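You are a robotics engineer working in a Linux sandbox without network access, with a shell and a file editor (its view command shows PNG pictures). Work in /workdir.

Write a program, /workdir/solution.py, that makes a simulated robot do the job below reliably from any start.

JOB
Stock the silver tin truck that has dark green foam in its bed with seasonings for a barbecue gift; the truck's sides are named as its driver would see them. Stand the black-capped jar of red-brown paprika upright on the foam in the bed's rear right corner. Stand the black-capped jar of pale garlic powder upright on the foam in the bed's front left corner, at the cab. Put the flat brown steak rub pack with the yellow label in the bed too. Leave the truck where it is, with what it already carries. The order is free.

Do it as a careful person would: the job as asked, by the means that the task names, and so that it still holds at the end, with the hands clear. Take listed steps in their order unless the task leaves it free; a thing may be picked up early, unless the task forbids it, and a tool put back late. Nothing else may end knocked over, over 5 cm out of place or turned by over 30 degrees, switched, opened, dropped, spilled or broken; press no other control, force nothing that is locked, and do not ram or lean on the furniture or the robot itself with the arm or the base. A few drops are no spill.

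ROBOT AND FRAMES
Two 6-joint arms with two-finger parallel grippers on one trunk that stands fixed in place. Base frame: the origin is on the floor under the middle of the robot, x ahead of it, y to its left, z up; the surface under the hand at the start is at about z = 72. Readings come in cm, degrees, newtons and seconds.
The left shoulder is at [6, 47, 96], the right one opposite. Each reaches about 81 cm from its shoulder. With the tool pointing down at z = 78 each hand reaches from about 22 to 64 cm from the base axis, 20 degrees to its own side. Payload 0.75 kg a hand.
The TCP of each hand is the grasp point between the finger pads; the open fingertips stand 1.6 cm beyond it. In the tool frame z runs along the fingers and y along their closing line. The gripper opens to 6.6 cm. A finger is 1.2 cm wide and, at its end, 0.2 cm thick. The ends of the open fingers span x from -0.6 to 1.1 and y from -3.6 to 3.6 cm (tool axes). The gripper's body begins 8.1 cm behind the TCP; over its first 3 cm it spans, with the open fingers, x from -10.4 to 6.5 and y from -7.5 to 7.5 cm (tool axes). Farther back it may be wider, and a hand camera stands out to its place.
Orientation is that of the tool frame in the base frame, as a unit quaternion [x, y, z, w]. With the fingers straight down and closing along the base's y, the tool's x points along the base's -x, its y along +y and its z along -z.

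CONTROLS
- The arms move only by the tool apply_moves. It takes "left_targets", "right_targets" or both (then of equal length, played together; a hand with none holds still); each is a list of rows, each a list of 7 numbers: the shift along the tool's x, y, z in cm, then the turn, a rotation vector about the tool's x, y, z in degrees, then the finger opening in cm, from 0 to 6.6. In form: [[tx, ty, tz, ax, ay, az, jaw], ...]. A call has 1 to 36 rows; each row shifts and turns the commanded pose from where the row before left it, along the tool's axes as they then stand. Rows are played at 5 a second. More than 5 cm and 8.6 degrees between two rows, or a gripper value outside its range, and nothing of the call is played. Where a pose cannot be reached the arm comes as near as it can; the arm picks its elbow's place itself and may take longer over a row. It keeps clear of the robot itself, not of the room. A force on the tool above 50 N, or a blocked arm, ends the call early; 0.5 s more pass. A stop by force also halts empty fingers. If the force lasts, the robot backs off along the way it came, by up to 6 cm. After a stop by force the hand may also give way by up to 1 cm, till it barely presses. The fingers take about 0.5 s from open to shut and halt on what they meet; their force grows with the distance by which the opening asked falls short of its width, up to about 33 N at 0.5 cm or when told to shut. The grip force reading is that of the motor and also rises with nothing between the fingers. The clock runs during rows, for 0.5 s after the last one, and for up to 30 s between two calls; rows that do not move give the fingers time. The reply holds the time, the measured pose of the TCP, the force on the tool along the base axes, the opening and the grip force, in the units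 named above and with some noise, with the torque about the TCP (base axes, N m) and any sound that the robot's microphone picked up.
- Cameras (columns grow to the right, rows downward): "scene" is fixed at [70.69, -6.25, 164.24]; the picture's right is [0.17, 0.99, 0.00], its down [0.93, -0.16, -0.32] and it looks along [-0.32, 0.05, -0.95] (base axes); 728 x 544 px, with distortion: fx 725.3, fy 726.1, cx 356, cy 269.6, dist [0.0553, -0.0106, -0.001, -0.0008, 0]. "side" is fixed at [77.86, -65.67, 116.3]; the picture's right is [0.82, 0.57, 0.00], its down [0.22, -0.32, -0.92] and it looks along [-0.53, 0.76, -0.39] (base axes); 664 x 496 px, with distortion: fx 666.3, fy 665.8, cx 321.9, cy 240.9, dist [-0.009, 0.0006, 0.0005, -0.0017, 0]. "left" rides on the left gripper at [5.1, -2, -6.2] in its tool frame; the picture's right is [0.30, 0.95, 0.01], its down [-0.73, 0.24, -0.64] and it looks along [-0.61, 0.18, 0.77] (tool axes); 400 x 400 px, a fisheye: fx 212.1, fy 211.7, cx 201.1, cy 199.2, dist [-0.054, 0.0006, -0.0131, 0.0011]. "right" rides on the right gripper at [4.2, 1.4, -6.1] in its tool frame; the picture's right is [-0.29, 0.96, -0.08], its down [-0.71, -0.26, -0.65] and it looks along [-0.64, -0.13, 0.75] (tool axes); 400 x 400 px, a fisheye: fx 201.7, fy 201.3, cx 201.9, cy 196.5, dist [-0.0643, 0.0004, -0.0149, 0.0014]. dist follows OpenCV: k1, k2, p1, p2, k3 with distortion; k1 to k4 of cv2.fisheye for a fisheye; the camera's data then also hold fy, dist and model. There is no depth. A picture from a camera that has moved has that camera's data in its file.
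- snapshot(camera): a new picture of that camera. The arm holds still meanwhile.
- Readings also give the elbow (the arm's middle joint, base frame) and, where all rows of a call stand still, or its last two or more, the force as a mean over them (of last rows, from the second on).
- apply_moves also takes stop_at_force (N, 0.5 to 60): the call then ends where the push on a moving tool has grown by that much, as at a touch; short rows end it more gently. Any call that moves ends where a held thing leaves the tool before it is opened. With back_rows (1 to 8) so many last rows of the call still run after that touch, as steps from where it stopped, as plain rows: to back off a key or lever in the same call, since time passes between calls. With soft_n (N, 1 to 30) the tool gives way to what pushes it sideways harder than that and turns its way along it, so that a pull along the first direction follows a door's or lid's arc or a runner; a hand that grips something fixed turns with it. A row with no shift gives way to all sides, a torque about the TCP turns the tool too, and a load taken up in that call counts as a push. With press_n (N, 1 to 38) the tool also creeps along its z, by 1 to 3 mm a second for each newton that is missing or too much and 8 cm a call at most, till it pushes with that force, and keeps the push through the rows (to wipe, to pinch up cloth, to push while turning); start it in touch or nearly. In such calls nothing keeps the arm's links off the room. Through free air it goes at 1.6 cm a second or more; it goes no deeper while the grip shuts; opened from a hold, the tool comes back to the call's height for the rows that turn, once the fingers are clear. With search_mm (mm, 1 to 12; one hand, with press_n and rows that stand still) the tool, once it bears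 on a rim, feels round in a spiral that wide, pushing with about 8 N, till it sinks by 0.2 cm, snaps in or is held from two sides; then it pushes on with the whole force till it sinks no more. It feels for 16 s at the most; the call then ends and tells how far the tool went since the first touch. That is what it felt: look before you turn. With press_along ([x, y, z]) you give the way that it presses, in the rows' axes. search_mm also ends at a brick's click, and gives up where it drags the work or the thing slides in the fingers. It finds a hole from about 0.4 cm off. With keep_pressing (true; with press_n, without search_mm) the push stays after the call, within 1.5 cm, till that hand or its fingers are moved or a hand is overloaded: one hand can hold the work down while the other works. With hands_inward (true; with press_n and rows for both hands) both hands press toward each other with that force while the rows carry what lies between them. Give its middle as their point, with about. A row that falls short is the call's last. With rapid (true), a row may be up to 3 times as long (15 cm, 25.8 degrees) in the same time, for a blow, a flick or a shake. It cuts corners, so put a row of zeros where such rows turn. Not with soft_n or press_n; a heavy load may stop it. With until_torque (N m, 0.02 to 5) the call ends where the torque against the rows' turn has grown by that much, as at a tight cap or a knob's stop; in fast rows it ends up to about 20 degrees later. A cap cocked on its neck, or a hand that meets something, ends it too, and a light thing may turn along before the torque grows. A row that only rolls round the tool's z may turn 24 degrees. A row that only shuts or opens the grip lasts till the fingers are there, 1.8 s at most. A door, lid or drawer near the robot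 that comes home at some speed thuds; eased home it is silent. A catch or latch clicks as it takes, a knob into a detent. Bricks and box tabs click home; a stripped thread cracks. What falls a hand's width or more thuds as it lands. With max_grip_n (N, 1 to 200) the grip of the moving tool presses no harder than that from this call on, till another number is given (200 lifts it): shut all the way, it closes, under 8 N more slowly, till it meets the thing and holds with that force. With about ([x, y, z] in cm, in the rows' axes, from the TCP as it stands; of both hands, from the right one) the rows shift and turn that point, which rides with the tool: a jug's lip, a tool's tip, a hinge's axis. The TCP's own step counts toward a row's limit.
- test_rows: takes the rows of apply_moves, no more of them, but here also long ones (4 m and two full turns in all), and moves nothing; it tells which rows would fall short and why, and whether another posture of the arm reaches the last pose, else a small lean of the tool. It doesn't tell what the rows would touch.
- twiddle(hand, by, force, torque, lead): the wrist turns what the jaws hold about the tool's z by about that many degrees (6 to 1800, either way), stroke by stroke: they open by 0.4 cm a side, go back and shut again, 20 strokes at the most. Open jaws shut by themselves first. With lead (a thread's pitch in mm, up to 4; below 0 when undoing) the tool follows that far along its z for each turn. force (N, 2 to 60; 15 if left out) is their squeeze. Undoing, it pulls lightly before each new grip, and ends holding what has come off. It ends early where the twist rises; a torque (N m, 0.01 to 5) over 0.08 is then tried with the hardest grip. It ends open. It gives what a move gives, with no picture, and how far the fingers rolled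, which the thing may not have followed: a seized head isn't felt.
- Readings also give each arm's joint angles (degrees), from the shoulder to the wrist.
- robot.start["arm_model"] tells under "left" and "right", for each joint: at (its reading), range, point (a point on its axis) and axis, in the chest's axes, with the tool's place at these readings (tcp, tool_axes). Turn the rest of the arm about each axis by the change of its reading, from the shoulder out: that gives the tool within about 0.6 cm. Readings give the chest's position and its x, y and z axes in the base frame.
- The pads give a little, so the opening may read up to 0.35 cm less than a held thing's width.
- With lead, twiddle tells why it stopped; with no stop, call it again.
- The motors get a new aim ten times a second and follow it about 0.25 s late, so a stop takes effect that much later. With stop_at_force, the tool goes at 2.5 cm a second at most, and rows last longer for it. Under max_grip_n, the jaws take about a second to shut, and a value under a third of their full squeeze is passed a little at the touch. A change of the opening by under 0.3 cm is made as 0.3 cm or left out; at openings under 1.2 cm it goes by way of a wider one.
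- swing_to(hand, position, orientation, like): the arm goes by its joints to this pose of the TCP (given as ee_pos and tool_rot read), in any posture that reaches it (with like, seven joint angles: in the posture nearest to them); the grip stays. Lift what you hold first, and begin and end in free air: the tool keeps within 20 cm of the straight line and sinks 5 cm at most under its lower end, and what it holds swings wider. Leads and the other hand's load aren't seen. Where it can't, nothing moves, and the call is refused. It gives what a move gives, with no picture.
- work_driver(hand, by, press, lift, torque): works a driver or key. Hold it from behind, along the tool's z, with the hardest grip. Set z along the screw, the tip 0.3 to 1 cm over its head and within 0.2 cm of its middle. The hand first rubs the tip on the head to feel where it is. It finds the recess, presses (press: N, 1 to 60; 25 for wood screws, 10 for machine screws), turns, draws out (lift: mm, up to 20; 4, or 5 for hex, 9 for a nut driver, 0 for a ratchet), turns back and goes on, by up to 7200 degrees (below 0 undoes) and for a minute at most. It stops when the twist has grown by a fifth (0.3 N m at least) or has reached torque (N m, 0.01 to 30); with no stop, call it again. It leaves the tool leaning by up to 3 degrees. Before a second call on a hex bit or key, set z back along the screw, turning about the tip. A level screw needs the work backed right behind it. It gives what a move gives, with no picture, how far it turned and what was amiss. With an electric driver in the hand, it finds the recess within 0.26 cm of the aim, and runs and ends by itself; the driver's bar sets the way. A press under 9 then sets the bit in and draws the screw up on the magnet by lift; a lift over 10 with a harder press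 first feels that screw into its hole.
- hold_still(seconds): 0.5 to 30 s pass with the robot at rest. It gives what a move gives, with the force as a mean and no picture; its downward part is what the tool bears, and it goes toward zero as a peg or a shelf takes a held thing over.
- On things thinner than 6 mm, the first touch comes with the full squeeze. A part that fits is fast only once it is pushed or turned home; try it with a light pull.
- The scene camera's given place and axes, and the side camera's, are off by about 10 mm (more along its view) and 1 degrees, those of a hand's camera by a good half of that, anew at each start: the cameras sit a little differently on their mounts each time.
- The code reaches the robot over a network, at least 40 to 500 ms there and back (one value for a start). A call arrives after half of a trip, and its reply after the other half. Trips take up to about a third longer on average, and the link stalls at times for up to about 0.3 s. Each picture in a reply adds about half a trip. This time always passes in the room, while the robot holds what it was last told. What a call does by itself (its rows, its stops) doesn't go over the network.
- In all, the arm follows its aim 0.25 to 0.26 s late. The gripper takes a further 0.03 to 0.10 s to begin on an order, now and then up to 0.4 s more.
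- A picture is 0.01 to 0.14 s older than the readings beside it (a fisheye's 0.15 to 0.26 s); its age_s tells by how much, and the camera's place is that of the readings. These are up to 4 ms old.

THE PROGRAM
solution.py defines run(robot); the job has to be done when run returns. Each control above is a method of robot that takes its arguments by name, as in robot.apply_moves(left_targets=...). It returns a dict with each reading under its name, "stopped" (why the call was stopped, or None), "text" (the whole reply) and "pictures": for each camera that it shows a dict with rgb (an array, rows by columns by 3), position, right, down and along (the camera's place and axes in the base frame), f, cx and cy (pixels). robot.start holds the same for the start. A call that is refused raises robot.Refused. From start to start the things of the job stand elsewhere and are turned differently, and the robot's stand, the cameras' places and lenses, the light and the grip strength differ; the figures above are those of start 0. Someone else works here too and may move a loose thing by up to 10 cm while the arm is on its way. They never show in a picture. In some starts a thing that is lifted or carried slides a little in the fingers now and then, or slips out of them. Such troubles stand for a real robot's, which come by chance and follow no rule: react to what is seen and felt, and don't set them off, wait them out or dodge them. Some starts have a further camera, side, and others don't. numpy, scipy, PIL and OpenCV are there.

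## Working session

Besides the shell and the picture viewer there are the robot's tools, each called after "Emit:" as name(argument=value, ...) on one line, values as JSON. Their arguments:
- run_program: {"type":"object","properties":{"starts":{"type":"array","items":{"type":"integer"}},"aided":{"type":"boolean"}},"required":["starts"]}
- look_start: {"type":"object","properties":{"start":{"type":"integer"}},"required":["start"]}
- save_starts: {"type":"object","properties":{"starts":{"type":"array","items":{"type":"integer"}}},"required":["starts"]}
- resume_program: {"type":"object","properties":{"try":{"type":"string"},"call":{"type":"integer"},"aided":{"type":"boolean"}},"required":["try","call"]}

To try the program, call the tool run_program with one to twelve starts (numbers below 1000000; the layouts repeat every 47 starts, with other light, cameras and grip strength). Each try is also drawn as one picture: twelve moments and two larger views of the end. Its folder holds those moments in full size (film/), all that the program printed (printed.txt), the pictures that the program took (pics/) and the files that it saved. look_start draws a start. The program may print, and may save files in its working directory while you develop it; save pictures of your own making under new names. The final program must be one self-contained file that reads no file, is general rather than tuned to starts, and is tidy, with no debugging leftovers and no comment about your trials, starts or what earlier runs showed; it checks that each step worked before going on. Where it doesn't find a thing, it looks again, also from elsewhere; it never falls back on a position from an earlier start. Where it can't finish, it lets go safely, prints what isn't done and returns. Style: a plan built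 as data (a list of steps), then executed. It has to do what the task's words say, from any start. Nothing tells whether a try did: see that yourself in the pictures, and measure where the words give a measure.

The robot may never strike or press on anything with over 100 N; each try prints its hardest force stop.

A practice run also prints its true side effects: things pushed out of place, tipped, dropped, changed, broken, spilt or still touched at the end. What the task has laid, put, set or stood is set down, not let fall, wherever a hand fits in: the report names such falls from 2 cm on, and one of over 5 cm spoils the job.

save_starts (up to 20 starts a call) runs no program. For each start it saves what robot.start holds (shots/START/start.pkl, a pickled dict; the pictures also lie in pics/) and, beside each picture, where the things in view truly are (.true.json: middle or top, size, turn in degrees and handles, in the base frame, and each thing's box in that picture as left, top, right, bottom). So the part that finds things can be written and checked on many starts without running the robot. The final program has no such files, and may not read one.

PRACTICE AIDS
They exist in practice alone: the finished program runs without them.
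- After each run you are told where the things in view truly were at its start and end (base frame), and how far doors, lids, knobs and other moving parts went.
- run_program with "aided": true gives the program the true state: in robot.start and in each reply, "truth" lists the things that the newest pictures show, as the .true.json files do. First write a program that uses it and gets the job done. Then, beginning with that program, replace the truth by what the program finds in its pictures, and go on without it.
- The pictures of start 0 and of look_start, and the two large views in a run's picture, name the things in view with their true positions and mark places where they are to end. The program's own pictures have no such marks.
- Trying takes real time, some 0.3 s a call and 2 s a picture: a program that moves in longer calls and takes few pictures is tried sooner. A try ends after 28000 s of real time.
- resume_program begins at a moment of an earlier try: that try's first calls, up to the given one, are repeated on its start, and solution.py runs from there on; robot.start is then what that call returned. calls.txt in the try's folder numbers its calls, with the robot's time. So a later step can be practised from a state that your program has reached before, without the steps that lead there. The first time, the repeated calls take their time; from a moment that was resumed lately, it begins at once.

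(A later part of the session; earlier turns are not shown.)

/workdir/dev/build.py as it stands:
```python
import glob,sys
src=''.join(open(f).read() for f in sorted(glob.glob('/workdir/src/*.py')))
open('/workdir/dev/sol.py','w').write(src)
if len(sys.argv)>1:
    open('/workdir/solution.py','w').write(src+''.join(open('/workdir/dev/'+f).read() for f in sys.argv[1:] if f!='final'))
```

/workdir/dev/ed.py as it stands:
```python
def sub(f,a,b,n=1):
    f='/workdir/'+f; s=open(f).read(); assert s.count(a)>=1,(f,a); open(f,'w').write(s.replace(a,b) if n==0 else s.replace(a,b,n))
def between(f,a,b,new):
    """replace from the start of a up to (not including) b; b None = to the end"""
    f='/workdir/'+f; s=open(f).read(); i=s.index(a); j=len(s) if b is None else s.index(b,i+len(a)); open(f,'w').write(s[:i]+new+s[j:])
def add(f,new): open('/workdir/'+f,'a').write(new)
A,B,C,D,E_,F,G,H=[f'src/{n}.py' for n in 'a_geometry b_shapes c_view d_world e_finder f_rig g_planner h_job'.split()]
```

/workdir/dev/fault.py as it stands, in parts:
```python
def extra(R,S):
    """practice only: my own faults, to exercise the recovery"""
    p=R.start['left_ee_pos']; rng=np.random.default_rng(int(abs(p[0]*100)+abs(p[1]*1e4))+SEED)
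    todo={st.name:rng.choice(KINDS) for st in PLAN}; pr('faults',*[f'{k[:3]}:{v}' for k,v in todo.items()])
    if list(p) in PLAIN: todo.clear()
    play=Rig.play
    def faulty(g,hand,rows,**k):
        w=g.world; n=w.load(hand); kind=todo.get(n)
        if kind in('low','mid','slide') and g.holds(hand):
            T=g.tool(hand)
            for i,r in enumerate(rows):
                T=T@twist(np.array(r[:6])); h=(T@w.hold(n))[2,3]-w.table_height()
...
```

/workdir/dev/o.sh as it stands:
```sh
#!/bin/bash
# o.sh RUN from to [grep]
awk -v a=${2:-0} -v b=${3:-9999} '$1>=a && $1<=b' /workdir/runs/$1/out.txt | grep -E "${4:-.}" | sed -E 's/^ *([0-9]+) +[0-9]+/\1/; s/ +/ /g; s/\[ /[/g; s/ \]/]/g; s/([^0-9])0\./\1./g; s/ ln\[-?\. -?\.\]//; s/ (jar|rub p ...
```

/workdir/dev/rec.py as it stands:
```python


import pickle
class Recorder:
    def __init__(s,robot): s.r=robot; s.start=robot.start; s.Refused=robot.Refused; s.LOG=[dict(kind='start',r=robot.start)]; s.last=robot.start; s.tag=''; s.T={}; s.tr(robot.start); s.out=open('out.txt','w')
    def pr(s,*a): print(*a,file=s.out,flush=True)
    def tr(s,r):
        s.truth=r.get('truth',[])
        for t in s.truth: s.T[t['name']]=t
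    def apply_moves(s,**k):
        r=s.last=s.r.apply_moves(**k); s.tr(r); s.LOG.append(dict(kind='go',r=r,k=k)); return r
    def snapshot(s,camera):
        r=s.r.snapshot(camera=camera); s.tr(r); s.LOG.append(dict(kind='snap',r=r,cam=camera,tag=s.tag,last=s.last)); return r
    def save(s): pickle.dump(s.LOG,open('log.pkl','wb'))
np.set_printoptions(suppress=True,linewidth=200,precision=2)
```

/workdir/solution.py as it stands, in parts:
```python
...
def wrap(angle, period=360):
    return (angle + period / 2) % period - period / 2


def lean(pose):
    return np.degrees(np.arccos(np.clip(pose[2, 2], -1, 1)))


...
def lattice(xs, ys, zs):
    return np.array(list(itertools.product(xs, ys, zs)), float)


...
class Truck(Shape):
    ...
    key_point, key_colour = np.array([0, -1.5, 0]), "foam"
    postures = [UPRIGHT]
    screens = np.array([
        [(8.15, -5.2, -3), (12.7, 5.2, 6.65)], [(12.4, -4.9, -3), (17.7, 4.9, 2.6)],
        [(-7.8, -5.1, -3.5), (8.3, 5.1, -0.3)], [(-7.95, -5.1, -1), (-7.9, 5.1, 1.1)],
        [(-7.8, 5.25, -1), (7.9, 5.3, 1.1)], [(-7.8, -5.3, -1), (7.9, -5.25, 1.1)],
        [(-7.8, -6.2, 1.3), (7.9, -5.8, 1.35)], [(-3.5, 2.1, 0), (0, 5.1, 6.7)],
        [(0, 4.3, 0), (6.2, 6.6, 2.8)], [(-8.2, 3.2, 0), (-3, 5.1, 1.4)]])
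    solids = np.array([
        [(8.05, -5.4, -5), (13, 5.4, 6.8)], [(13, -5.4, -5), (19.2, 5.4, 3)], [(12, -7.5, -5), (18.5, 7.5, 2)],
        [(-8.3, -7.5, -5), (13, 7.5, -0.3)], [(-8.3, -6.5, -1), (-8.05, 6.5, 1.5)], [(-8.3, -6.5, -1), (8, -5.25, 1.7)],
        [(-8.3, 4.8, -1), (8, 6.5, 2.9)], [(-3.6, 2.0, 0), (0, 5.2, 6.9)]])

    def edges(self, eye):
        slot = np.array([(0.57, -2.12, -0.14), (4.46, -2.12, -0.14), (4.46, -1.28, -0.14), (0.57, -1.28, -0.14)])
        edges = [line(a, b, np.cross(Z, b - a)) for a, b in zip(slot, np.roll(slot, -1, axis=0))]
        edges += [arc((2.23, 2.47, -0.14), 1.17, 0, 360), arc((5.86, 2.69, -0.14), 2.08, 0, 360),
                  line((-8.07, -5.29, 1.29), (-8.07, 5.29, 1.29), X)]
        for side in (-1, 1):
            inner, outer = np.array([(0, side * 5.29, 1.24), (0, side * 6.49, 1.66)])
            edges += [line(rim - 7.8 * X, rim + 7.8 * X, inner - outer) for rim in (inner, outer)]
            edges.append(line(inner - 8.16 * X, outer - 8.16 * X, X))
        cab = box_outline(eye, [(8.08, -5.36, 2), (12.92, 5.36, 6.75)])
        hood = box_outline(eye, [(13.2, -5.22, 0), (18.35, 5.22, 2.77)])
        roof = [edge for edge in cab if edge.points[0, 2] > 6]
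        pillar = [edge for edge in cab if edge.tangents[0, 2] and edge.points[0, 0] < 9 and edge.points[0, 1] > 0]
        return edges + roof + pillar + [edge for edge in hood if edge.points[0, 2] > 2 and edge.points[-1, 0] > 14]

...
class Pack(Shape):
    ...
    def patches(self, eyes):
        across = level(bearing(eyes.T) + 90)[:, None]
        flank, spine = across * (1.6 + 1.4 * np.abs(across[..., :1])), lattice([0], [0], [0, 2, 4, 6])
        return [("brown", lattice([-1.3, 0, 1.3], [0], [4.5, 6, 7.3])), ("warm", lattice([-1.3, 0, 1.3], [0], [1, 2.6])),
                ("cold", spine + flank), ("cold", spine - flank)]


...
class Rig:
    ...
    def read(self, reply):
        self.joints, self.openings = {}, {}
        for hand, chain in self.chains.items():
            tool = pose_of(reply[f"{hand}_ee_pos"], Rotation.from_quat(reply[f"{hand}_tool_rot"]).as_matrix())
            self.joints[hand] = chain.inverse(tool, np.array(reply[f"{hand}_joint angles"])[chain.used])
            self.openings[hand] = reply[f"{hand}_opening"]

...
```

```bash
cd /workdir/dev && for p in 014_start16:98 016_start114:132 026_start164:170 019_start24:119 019_start3:104 020_start13:240 019_start7:274 019_start13:320; do r=${p%:*}; c=${p#*:}; echo == $p; W=120 ./o.sh $r $((c-4)) $((c+3)) | grep -v grip; done; grep -il "side eff\|pushed out" -r ../runs/*/*.txt | head
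```

```text
== 014_start16:98
94 pat gar .78 est[5.54 2.76 1.29] ln0 err[-.02 -.13 .14] tilt0 low1.2
95 settle [-.1 -.8 -1.6]
97 pat gar .76 est[5.98 2.54 -.5] ln0 err[.3 -.07 .05] tilt1 low-.5
97 > let_go left truck
101 pat gar .77 est[5.72 2.52 -.46] ln0 err[-.03 -.09 .09] tilt0 low-.5
101 > pick paprika
== 016_start114:132
129 settle [1.2 .4 1.3] [1.2 .4 1.8] [1.2 .4 1.8] [-1.7 .6 1.1] [-.3 -.4 1.3]
131 pat gar .48 est[5.42 2.74 -.44] ln1 err[-.1 -.03 -.19] tilt2 low-.3
131 > let_go right truck
135 trk tru r .69 [.61 .78 .78] 
135 pat gar .40 [.2 -. -. -.1 -1.1 -.6] est[5.58 2.71 -.43] ln1 err[.01 .05 .02] tilt0 low-.4
== 026_start164:170
166 pat ste .96 est[2.5 -2.28 3.47] ln0 err[.05 -.11 -.03] tilt0 low3.5
167 settle [-.4 .4 .4]
168 pat ste .97 est[2.4 -2.22 1.41] ln0 err[.06 -.09 .01] tilt1 low1.4
169 settle [1. .6 .9]
171 pat ste .97 est[2.56 -2.18 -.04] ln0 err[.1 -.03 -.04] tilt0 low.0
171 > let_go left truck
== 019_start24:119
116 settle [1.2 -1.1 2.1] [1. -1.7 3.3] [1.6 -.8 5.2] [-2.7 .9 1.2] [-1.7 2.2 -.6] [.1 .7 -1.5]
118 pat gar .86 est[5.48 2.56 -.71] ln0 err[-.07 -.01 -.36] tilt2 low-.4
118 > let_go left truck
122 pat gar .78 est[5.65 2.52 -.73] ln1 err[.11 .01 -.29] tilt0 low-.5
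122 > pick paprika
== 019_start3:104
100 settle [-1.1 2.8 -5.] [.8 -1.6 1.5]
101 pat gar .87 est[5.64 2.59 1.24] ln0 err[.03 -.02 .04] tilt1 low1.2
103 settle [-.4 1.5 1.] [-.5 .4 1.3]
105 pat gar .85 est[5.82 2.72 -.48] ln0 err[-.08 .03 .02] tilt1 low-.5
105 > let_go left truck
== 020_start13:240
237 settle [-1.6 -.6 -2.3] [1.4 -1.8 3.7] [-.3 2.1 -2.2] [-2. .5 -2.6] [.6 -.3 .9]
239 pat gar .91 est[6.05 2.59 -.45] ln0 err[.25 -.03 -.] tilt1 low-.5
239 > let_go left truck
243 trk tru l .57 [.57 .57 .58] 
243 pat gar .70 -> .88 [-.1 -. .] [-. . -.] est[5.75 2.69 -.42] ln0 err[.09 .01 .03] tilt0 low-.5
243 > pick paprika
== 019_start7:274
270 pat pap .74 est[-5.27 -2.5 1.48] ln0 err[.11 -.11 -.22] tilt1 low1.6
270 trk tru r .70 [.68 .8 .81] 
271 settle [-.2 -.5 -1.]
273 pat pap .73 est[-5.29 -2.31 -.42] ln0 err[-.04 -.15 -.12] tilt1 low-.3
273 trk tru r .65 [.65 .63 .62] 
273 > let_go right truck
277 trk tru r .66 [.63 .75 .75] 
277 pat pap .21 [.1 -. -.4 -.7 .6 -2.1] est[-5.22 -2.21 -.33] ln0 err[.22 .01 -.03] tilt2 low-.5
== 019_start13:320
317 pat ste .21 [-. -. . .4 -4.5 .5] est[2.46 -2.3 7.86] ln0 err[.15 .09 1.06] tilt8 low6.6
317 trk ste l .00 [. .2 .25] est[2.46 -2.3 7.86] ln0 err[.15 .09 1.06] tilt8 low6.6
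```

```bash
cd /workdir/dev && sed -i "s/todo={st.name:rng.choice(KINDS) for st in PLAN}/todo={st.name:rng.choice(KINDS[st.name[0]]) for st in PLAN}/; s/^SEED=.*/SEED=3; KINDS=dict(s=['mid'],g=['moved','none'],p=['moved','none'])/; s/^PLAIN=.*/PLAIN=[]/" fault.py && python3 build.py rec.py hook.py fault.py && grep -c berth ../solution.py
```

```text
0
```

Emit:
run_program(starts=[188,198,202,208,210,216], aided=true)

```text
start 188: the program ran to its end; ended at 850 s after 286 calls; force stops 0; side effects: none; picture: runs/029_start188/film.png
truly, at the start (base frame, cm): paprika jar middle [48.5, -26.3, 76.1], turned 77.0 degrees; truck bed's rear right corner top [55.8, 2.6, 76.3], turned -97.0 degrees; garlic jar middle [43.9, 23.4, 76.5], turned -44.0 degrees; truck bed's front left corner top [59.4, -8.9, 76.1], turned -97.0 degrees; steak rub pack middle [28.7, -8.1, 76.4], turned 164.0 degrees; gift truck bed top [57.5, -2.9, 76.6], turned -97.0 degrees; jar cap middle [48.5, -26.3, 79.8], turned 77.0 degrees; jar cap middle [43.9, 23.4, 80.4], turned -44.0 degrees; gift truck front right wheel middle [49.1, -16.6, 74.5], turned to 0.0 degrees (shut 0.0, open 360.0); tin gift truck middle [56.9, -8.1, 78.3], turned -97.0 degrees; paper shred tuft middle [56.9, -28.7, 73.0]; mint candy bar middle [48.3, -40.3, 72.6], turned -41.0 degrees; gift truck rear right wheel middle [51.5, 2.3, 74.5], turned to 0.0 degrees (shut 0.0, open 360.0); paper shred tuft middle [62.5, -6.5, 78.7]; cocoa candy bar middle [61.2, -2.4, 79.1], turned 3.0 degrees; cherry candy bar middle [63.3, -35.8, 72.6], turned -78.0 degrees
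truly, at the end (base frame, cm): paprika jar middle [55.9, 3.2, 80.4], turned 32.0 degrees; truck bed's rear right corner top [55.8, 2.9, 76.3], turned -98.0 degrees; garlic jar middle [59.4, -8.7, 80.5], turned -16.0 degrees; truck bed's front left corner top [59.4, -8.7, 76.1], turned -98.0 degrees; steak rub pack middle [55.2, -4.6, 80.9], turned -27.0 degrees; gift truck bed top [57.6, -2.6, 76.6], turned -97.0 degrees; mint candy bar middle [48.3, -40.3, 72.6], turned -41.0 degrees; wooden heart middle [53.5, -52.4, 72.3], turned -59.0 degrees; wooden heart middle [59.0, -44.2, 72.3], turned -76.0 degrees; hot glue stick middle [65.5, -50.4, 77.5], turned -163.0 degrees; hot glue stick middle [66.5, -48.4, 77.5], turned 108.0 degrees; stick-on gift bow middle [62.0, 44.7, 73.0], turned -81.0 degrees; hot glue stick middle [67.6, -51.5, 77.5], turned -72.0 degrees; glue gun switch middle [66.9, -62.1, 81.4], slid to 0.0 (shut 0.0, open 0.9); paper shred tuft middle [56.9, -28.7, 73.0]; hot glue stick middle [68.6, -49.5, 77.5], turned 17.0 degrees
truly, parts that move: gift truck front right wheel turns from 0 (shut) to 360 (open) degrees: 0 at the start, -11.4 to 0 on the way, -5.6 at the end; gift truck rear right wheel turns from 0 (shut) to 360 (open) degrees: 0 at the start, -11.4 to 0 on the way, -5.6 at the end; gift truck rear left wheel turns from 0 (shut) to 360 (open) degrees: 0 at the start, -5.6 to 0 on the way, -5.6 at the end; glue gun switch slides from 0 (shut) to 9 (open) mm: 0 at the start, 0 to 0 on the way, 0 at the end; gift truck front left wheel turns from 0 (shut) to 360 (open) degrees: 0 at the start, -5.6 to 0 on the way, -5.6 at the end
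Setback: the paprika jar is no longer where it was.
Setback: the held thing left the tool.

start 198: the program ran to its end; ended at 794 s after 311 calls; force stops 0; side effects: none; picture: runs/029_start198/film.png
truly, at the start (base frame, cm): paprika jar middle [42.9, -13.3, 76.6], turned 91.0 degrees; truck bed's rear right corner top [46.2, 16.1, 76.6], turned -86.0 degrees; garlic jar middle [34.5, 31.5, 76.8], turned 120.0 degrees; truck bed's front left corner top [52.1, 5.3, 76.4], turned -86.0 degrees; steak rub pack middle [32.8, -12.3, 76.5], turned -75.0 degrees; gift truck bed top [49.0, 11.0, 76.9], turned -86.0 degrees; jar cap middle [34.5, 31.5, 80.8], turned 120.0 degrees; paper shred tuft middle [53.0, 16.9, 77.3]; lemon candy bar middle [52.5, 13.9, 79.4], turned -49.0 degrees; cocoa candy bar middle [52.6, 12.1, 79.4], turned 9.0 degrees; jar cap middle [42.9, -13.3, 80.5], turned 91.0 degrees; nougat multipack middle [64.8, 40.3, 73.1], turned 3.0 degrees; gift truck rear left wheel middle [55.4, 15.9, 74.7], turned to 0.0 degrees (shut 0.0, open 360.0); gift truck rear right wheel middle [42.0, 15.0, 74.7], turned to 0.0 degrees (shut 0.0, open 360.0); paper shred tuft middle [65.0, 21.4, 73.2]; floral foam block middle [49.0, 11.0, 75.4], turned -86.0 degrees
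truly, at the end (base frame, cm): paprika jar middle [46.3, 15.9, 80.9], turned 68.0 degrees; truck bed's rear right corner top [46.2, 15.9, 76.6], turned -86.0 degrees; garlic jar middle [52.2, 5.1, 80.9], turned 123.0 degrees; truck bed's front left corner top [52.2, 5.1, 76.4], turned -86.0 degrees; steak rub pack middle [46.8, 7.9, 81.1], turned 153.0 degrees; gift truck bed top [49.0, 10.7, 76.9], turned -86.0 degrees; wooden heart middle [51.6, -43.6, 72.5], turned -72.0 degrees; jar cap middle [46.2, 16.0, 84.8], turned 68.0 degrees; mint candy bar middle [54.5, -29.2, 72.9], turned -103.0 degrees; wooden heart middle [59.3, -35.9, 72.5], turned -127.0 degrees; hot glue stick middle [69.6, -52.8, 80.6], turned 59.0 degrees; hot glue gun middle [67.4, -54.1, 77.4], turned 32.0 degrees; glue gun trigger middle [67.5, -54.1, 75.7], turned to -0.0 degrees (shut 0.0, open 26.0); nougat multipack middle [64.8, 40.3, 73.1], turned 3.0 degrees; glue gun board middle [64.1, -56.3, 72.4], turned -86.0 degrees; hot glue stick middle [70.7, -35.3, 77.8], turned 153.0 degrees
truly, parts that move: gift truck rear left wheel turns from 0 (shut) to 360 (open) degrees: 0 at the start, 0 to 7 on the way, 5.6 at the end; gift truck rear right wheel turns from 0 (shut) to 360 (open) degrees: 0 at the start, 0 to 7 on the way, 5.6 at the end; gift truck front right wheel turns from 0 (shut) to 360 (open) degrees: 0 at the start, 0 to 6 on the way, 5.6 at the end; glue gun trigger turns from 0 (shut) to 26 (open) degrees: -0 at the start, -0 to -0 on the way, -0 at the end; gift truck front left wheel turns from 0 (shut) to 360 (open) degrees: 0 at the start, 0 to 5.6 on the way, 5.6 at the end
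Setback: the garlic jar is no longer where it was.
Setback: the held thing left the tool.
Setback: the steak rub pack has shifted in the fingers.

start 202: the program ran to its end; ended at 851 s after 318 calls; force stops 0; side effects: none; picture: runs/029_start202/film.png
truly, at the start (base frame, cm): paprika jar middle [44.1, -17.2, 75.2], turned 62.0 degrees; truck bed's rear right corner top [52.4, 13.0, 74.7], turned -88.0 degrees; garlic jar middle [36.1, 28.3, 74.9], turned 172.0 degrees; truck bed's front left corner top [57.7, 2.3, 74.5], turned -88.0 degrees; steak rub pack middle [34.5, -4.4, 74.8], turned 72.0 degrees; gift truck bed top [54.9, 7.9, 75.0], turned -88.0 degrees; jar cap middle [44.1, -17.2, 79.3], turned 62.0 degrees; jar cap middle [36.1, 28.3, 78.8], turned 172.0 degrees; gift truck front right wheel middle [48.9, -6.8, 72.9], turned to 0.0 degrees (shut 0.0, open 360.0); tin gift truck middle [55.1, 2.7, 76.7], turned -88.0 degrees; paper shred tuft middle [56.4, -16.6, 71.4]; gift truck rear right wheel middle [48.3, 12.0, 72.9], turned to 0.0 degrees (shut 0.0, open 360.0); mint candy bar middle [50.9, -29.3, 71.1], turned -115.0 degrees; paper shred tuft middle [60.3, 5.1, 77.1]; floral foam block middle [54.9, 7.9, 73.5], turned -88.0 degrees; cocoa candy bar middle [58.5, 8.9, 77.4], turned 28.0 degrees
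truly, at the end (base frame, cm): paprika jar middle [52.5, 12.4, 79.4], turned 154.0 degrees; truck bed's rear right corner top [52.4, 12.3, 74.7], turned -88.0 degrees; garlic jar middle [57.8, 1.6, 78.9], turned 90.0 degrees; truck bed's front left corner top [57.8, 1.6, 74.5], turned -88.0 degrees; steak rub pack middle [53.5, 4.9, 79.3], turned -168.0 degrees; gift truck bed top [55.0, 7.2, 75.0], turned -88.0 degrees; wooden heart middle [53.2, -37.8, 70.7], turned -56.0 degrees; mint candy bar middle [50.9, -29.3, 71.1], turned -115.0 degrees; glue gun switch middle [70.0, -48.3, 79.7], slid to 0.0 (shut 0.0, open 0.8); nougat multipack middle [64.6, 43.1, 71.3], turned 4.0 degrees; hot glue stick middle [71.4, -47.5, 78.6], turned 60.0 degrees; wooden heart middle [61.6, -36.8, 70.7], turned -86.0 degrees; jar cap middle [52.4, 12.5, 83.5], turned 154.0 degrees; hot glue gun middle [69.3, -48.7, 75.4], turned 33.0 degrees; glue gun trigger middle [69.3, -48.7, 73.9], turned to -0.0 degrees (shut 0.0, open 26.0); glue gun board middle [66.1, -51.0, 70.6], turned -85.0 degrees
truly, parts that move: gift truck front right wheel turns from 0 (shut) to 360 (open) degrees: 0 at the start, 0 to 16.8 on the way, 16.8 at the end; gift truck rear right wheel turns from 0 (shut) to 360 (open) degrees: 0 at the start, 0 to 20.4 on the way, 16.8 at the end; glue gun switch slides from 0 (shut) to 8 (open) mm: 0 at the start, 0 to 0 on the way, 0 at the end; gift truck rear left wheel turns from 0 (shut) to 360 (open) degrees: 0 at the start, 0 to 20.4 on the way, 16.8 at the end; gift truck front left wheel turns from 0 (shut) to 360 (open) degrees: 0 at the start, 0 to 0 on the way, 0 at the end; glue gun trigger turns from 0 (shut) to 26 (open) degrees: -0 at the start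, -0 to -0 on the way, -0 at the end
Setback: the garlic jar is no longer where it was.
Setback: the paprika jar is no longer where it was.
Setback: the held thing left the tool.
Setback: the steak rub pack has shifted in the fingers.
Setback: the steak rub pack cannot be put there with this grip.
Setback: the steak rub pack cannot be put there with this grip.

start 208: the program ran to its end; ended at 802 s after 298 calls; force stops 0; side effects: none; picture: runs/029_start208/film.png
truly, at the start (base frame, cm): paprika jar middle [49.7, -25.7, 74.5], turned 6.0 degrees; truck bed's rear right corner top [48.3, 2.9, 74.1], turned -89.0 degrees; garlic jar middle [41.5, 14.0, 74.2], turned 64.0 degrees; truck bed's front left corner top [53.5, -7.7, 73.9], turned -89.0 degrees; steak rub pack middle [31.1, -20.6, 74.1], turned 158.0 degrees; gift truck bed top [50.8, -2.1, 74.3], turned -89.0 degrees; jar cap middle [41.5, 14.0, 78.1], turned 64.0 degrees; jar cap middle [49.7, -25.7, 78.6], turned 6.0 degrees; gift truck rear right wheel middle [44.2, 2.0, 72.3], turned to -0.0 degrees (shut 0.0, open 360.0); gift truck front right wheel middle [44.7, -16.7, 72.3], turned to -0.0 degrees (shut 0.0, open 360.0); lemon candy bar middle [54.2, 0.6, 76.8], turned 8.0 degrees; cocoa candy bar middle [54.3, -1.1, 76.8], turned 8.0 degrees; tin gift truck middle [50.9, -7.3, 76.1], turned -89.0 degrees; paper shred tuft middle [54.8, 3.4, 74.8]; floral foam block middle [50.8, -2.1, 72.9], turned -89.0 degrees; paper shred tuft middle [56.1, -4.9, 76.4]
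truly, at the end (base frame, cm): paprika jar middle [48.2, 2.9, 78.7], turned -21.0 degrees; truck bed's rear right corner top [48.4, 2.7, 74.0], turned -88.0 degrees; garlic jar middle [53.7, -7.9, 78.2], turned -24.0 degrees; truck bed's front left corner top [53.7, -7.9, 73.9], turned -88.0 degrees; steak rub pack middle [48.9, -4.6, 78.6], turned -9.0 degrees; gift truck bed top [50.9, -2.3, 74.3], turned -89.0 degrees; wooden heart middle [44.3, -50.5, 70.1], turned -120.0 degrees; mint candy bar middle [46.8, -42.9, 70.5], turned -98.0 degrees; wooden heart middle [52.0, -50.3, 70.1], turned -103.0 degrees; glue gun switch middle [60.5, -65.3, 79.0], slid to 0.0 (shut 0.0, open 0.8); paper shred tuft middle [52.0, -32.2, 70.8]; hot glue stick middle [62.0, -64.6, 78.0], turned 50.0 degrees; hot glue stick middle [65.0, -52.9, 75.2], turned -178.0 degrees; hot glue stick middle [66.5, -51.3, 75.2], turned 92.0 degrees; hot glue stick middle [66.7, -54.5, 75.2], turned -88.0 degrees; hot glue gun middle [59.7, -65.6, 74.8], turned 24.0 degrees
truly, parts that move: gift truck rear right wheel turns from 0 (shut) to 360 (open) degrees: -0 at the start, -0 to 5.7 on the way, 5.7 at the end; gift truck front right wheel turns from 0 (shut) to 360 (open) degrees: -0 at the start, -0 to 5.7 on the way, 5.7 at the end; gift truck front left wheel turns from 0 (shut) to 360 (open) degrees: -0 at the start, -0 to 5.7 on the way, 5.7 at the end; glue gun switch slides from 0 (shut) to 8 (open) mm: 0 at the start, 0 to 0 on the way, 0 at the end; gift truck rear left wheel turns from 0 (shut) to 360 (open) degrees: -0 at the start, -0 to 5.7 on the way, 5.7 at the end
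Setback: the garlic jar is no longer where it was.
Setback: the paprika jar is no longer where it was.
Setback: the held thing left the tool.

start 210: the program ran to its end; ended at 647 s after 251 calls; force stops 0; side effects: none; picture: runs/029_start210/film.png
truly, at the start (base frame, cm): paprika jar middle [44.9, -30.4, 75.1], turned -177.0 degrees; truck bed's rear right corner top [47.4, 5.7, 74.9], turned -96.0 degrees; garlic jar middle [43.5, 14.3, 75.0], turned 120.0 degrees; truck bed's front left corner top [51.3, -5.5, 74.7], turned -96.0 degrees; steak rub pack middle [38.3, -23.0, 75.0], turned 178.0 degrees; gift truck bed top [49.3, 0.4, 75.1], turned -96.0 degrees; jar cap middle [43.5, 14.3, 78.9], turned 120.0 degrees; jar cap middle [44.9, -30.4, 79.0], turned -177.0 degrees; gift truck front right wheel middle [41.4, -13.2, 73.1], turned to 0.0 degrees (shut 0.0, open 360.0); gift truck rear right wheel middle [43.3, 5.3, 73.1], turned to 0.0 degrees (shut 0.0, open 360.0); tin gift truck middle [48.7, -4.8, 76.8], turned -96.0 degrees; lemon candy bar middle [53.0, 2.6, 77.6], turned -2.0 degrees; cocoa candy bar middle [52.8, 0.9, 77.6], turned -2.0 degrees; floral foam block middle [49.3, 0.4, 73.7], turned -96.0 degrees; paper shred tuft middle [53.9, 5.2, 75.6]; paper shred tuft middle [52.1, -2.5, 75.8]
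truly, at the end (base frame, cm): paprika jar middle [47.3, 6.2, 79.2], turned 163.0 degrees; truck bed's rear right corner top [47.5, 6.0, 74.8], turned -96.0 degrees; garlic jar middle [51.4, -5.1, 79.0], turned 22.0 degrees; truck bed's front left corner top [51.4, -5.2, 74.7], turned -96.0 degrees; steak rub pack middle [47.2, -1.2, 79.5], turned 165.0 degrees; gift truck bed top [49.3, 0.6, 75.1], turned -96.0 degrees; wooden heart middle [40.1, -45.5, 71.0], turned -63.0 degrees; mint candy bar middle [45.8, -39.1, 71.3], turned -69.0 degrees; glue gun switch middle [57.1, -64.0, 79.8], slid to 0.0 (shut 0.0, open 0.8); wooden heart middle [51.1, -51.6, 71.0], turned -99.0 degrees; cherry candy bar middle [55.4, -42.8, 71.3], turned -132.0 degrees; hot glue stick middle [58.6, -63.4, 78.7], turned 49.0 degrees; hot glue stick middle [63.7, -46.9, 76.0], turned 164.0 degrees; paper shred tuft middle [49.9, -30.7, 71.6]; hot glue stick middle [64.8, -48.9, 76.0], turned -106.0 degrees; hot glue stick middle [65.6, -45.8, 76.0], turned 74.0 degrees
truly, parts that move: gift truck front right wheel turns from 0 (shut) to 360 (open) degrees: 0 at the start, -5.8 to 5.6 on the way, -5.8 at the end; gift truck rear right wheel turns from 0 (shut) to 360 (open) degrees: 0 at the start, -6.9 to 5.6 on the way, -5.7 at the end; gift truck front left wheel turns from 0 (shut) to 360 (open) degrees: 0 at the start, -5.6 to 5.6 on the way, -5.6 at the end; glue gun switch slides from 0 (shut) to 8 (open) mm: 0 at the start, 0 to 0 on the way, 0 at the end; gift truck rear left wheel turns from 0 (shut) to 360 (open) degrees: 0 at the start, -6.6 to 5.6 on the way, -5.4 at the end
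Setback: the paprika jar is no longer where it was.
Setback: the held thing left the tool.

start 216: the program ran to its end; ended at 830 s after 307 calls; force stops 0; side effects: none; picture: runs/029_start216/film.png
truly, at the start (base frame, cm): paprika jar middle [40.4, -29.7, 78.6], turned -64.0 degrees; truck bed's rear right corner top [47.7, 1.6, 78.6], turned -93.0 degrees; garlic jar middle [39.4, 25.2, 78.8], turned -21.0 degrees; truck bed's front left corner top [52.3, -9.8, 78.4], turned -93.0 degrees; steak rub pack middle [23.4, -15.0, 78.6], turned 143.0 degrees; gift truck bed top [49.9, -3.8, 78.9], turned -93.0 degrees; jar cap middle [40.4, -29.7, 82.4], turned -64.0 degrees; gift truck front right wheel middle [42.4, -18.4, 76.7], turned to -0.0 degrees (shut 0.0, open 360.0); tin gift truck middle [49.6, -9.2, 80.6], turned -93.0 degrees; jar cap middle [39.4, 25.2, 82.8], turned -21.0 degrees; gift truck rear right wheel middle [43.4, 0.9, 76.7], turned to -0.0 degrees (shut 0.0, open 360.0); paper shred tuft middle [48.8, -32.7, 75.2]; lemon candy bar middle [53.6, -1.3, 81.4], turned -8.0 degrees; cocoa candy bar middle [53.6, -3.1, 81.4], turned -8.0 degrees; mint candy bar middle [41.1, -40.0, 74.8], turned -67.0 degrees; gift truck front left wheel middle [55.9, -19.1, 76.7], turned to -0.0 degrees (shut 0.0, open 360.0)
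truly, at the end (base frame, cm): paprika jar middle [47.8, 1.5, 82.9], turned 10.0 degrees; truck bed's rear right corner top [47.9, 1.3, 78.6], turned -93.0 degrees; garlic jar middle [52.3, -10.2, 82.9], turned -114.0 degrees; steak rub pack middle [47.6, -6.2, 83.3], turned -14.0 degrees; gift truck bed top [50.1, -4.2, 78.9], turned -93.0 degrees; mint candy bar middle [41.1, -40.0, 74.8], turned -67.0 degrees; hot glue stick middle [54.3, -55.2, 79.8], turned 173.0 degrees; hot glue stick middle [56.1, -53.8, 79.8], turned 84.0 degrees; wooden heart middle [47.4, -51.5, 74.5], turned -100.0 degrees; wooden heart middle [42.9, -56.4, 74.5], turned -60.0 degrees; hot glue stick middle [55.7, -57.1, 79.8], turned -96.0 degrees; hot glue stick middle [57.6, -55.7, 79.8], turned -7.0 degrees; cherry candy bar middle [53.7, -45.7, 74.8], turned -44.0 degrees; paper shred tuft middle [48.8, -32.7, 75.2]; glue stick glass middle [55.9, -55.5, 77.1], turned -117.0 degrees; glue gun switch middle [56.3, -67.4, 83.7], slid to 0.0 (shut 0.0, open 0.9)
truly, parts that move: gift truck front right wheel turns from 0 (shut) to 360 (open) degrees: -0 at the start, -5 to 4.7 on the way, 4.7 at the end; gift truck rear right wheel turns from 0 (shut) to 360 (open) degrees: -0 at the start, -6.7 to -0 on the way, -5.6 at the end; gift truck front left wheel turns from 0 (shut) to 360 (open) degrees: -0 at the start, -5 to 7.4 on the way, 7.2 at the end; gift truck rear left wheel turns from 0 (shut) to 360 (open) degrees: -0 at the start, -5 to 5.3 on the way, 5.3 at the end; glue gun trigger turns from 0 (shut) to 26 (open) degrees: -0 at the start, -0 to -0 on the way, -0 at the end; glue gun switch slides from 0 (shut) to 9 (open) mm: 0 at the start, 0 to 0 on the way, 0 at the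 end
Setback: the garlic jar is no longer where it was.
Setback: the held thing left the tool.
Setback: the right arm was stopped (stopped in row 4 (right hand): the held thing left the tool; the commanded pose is now the measured one).
```

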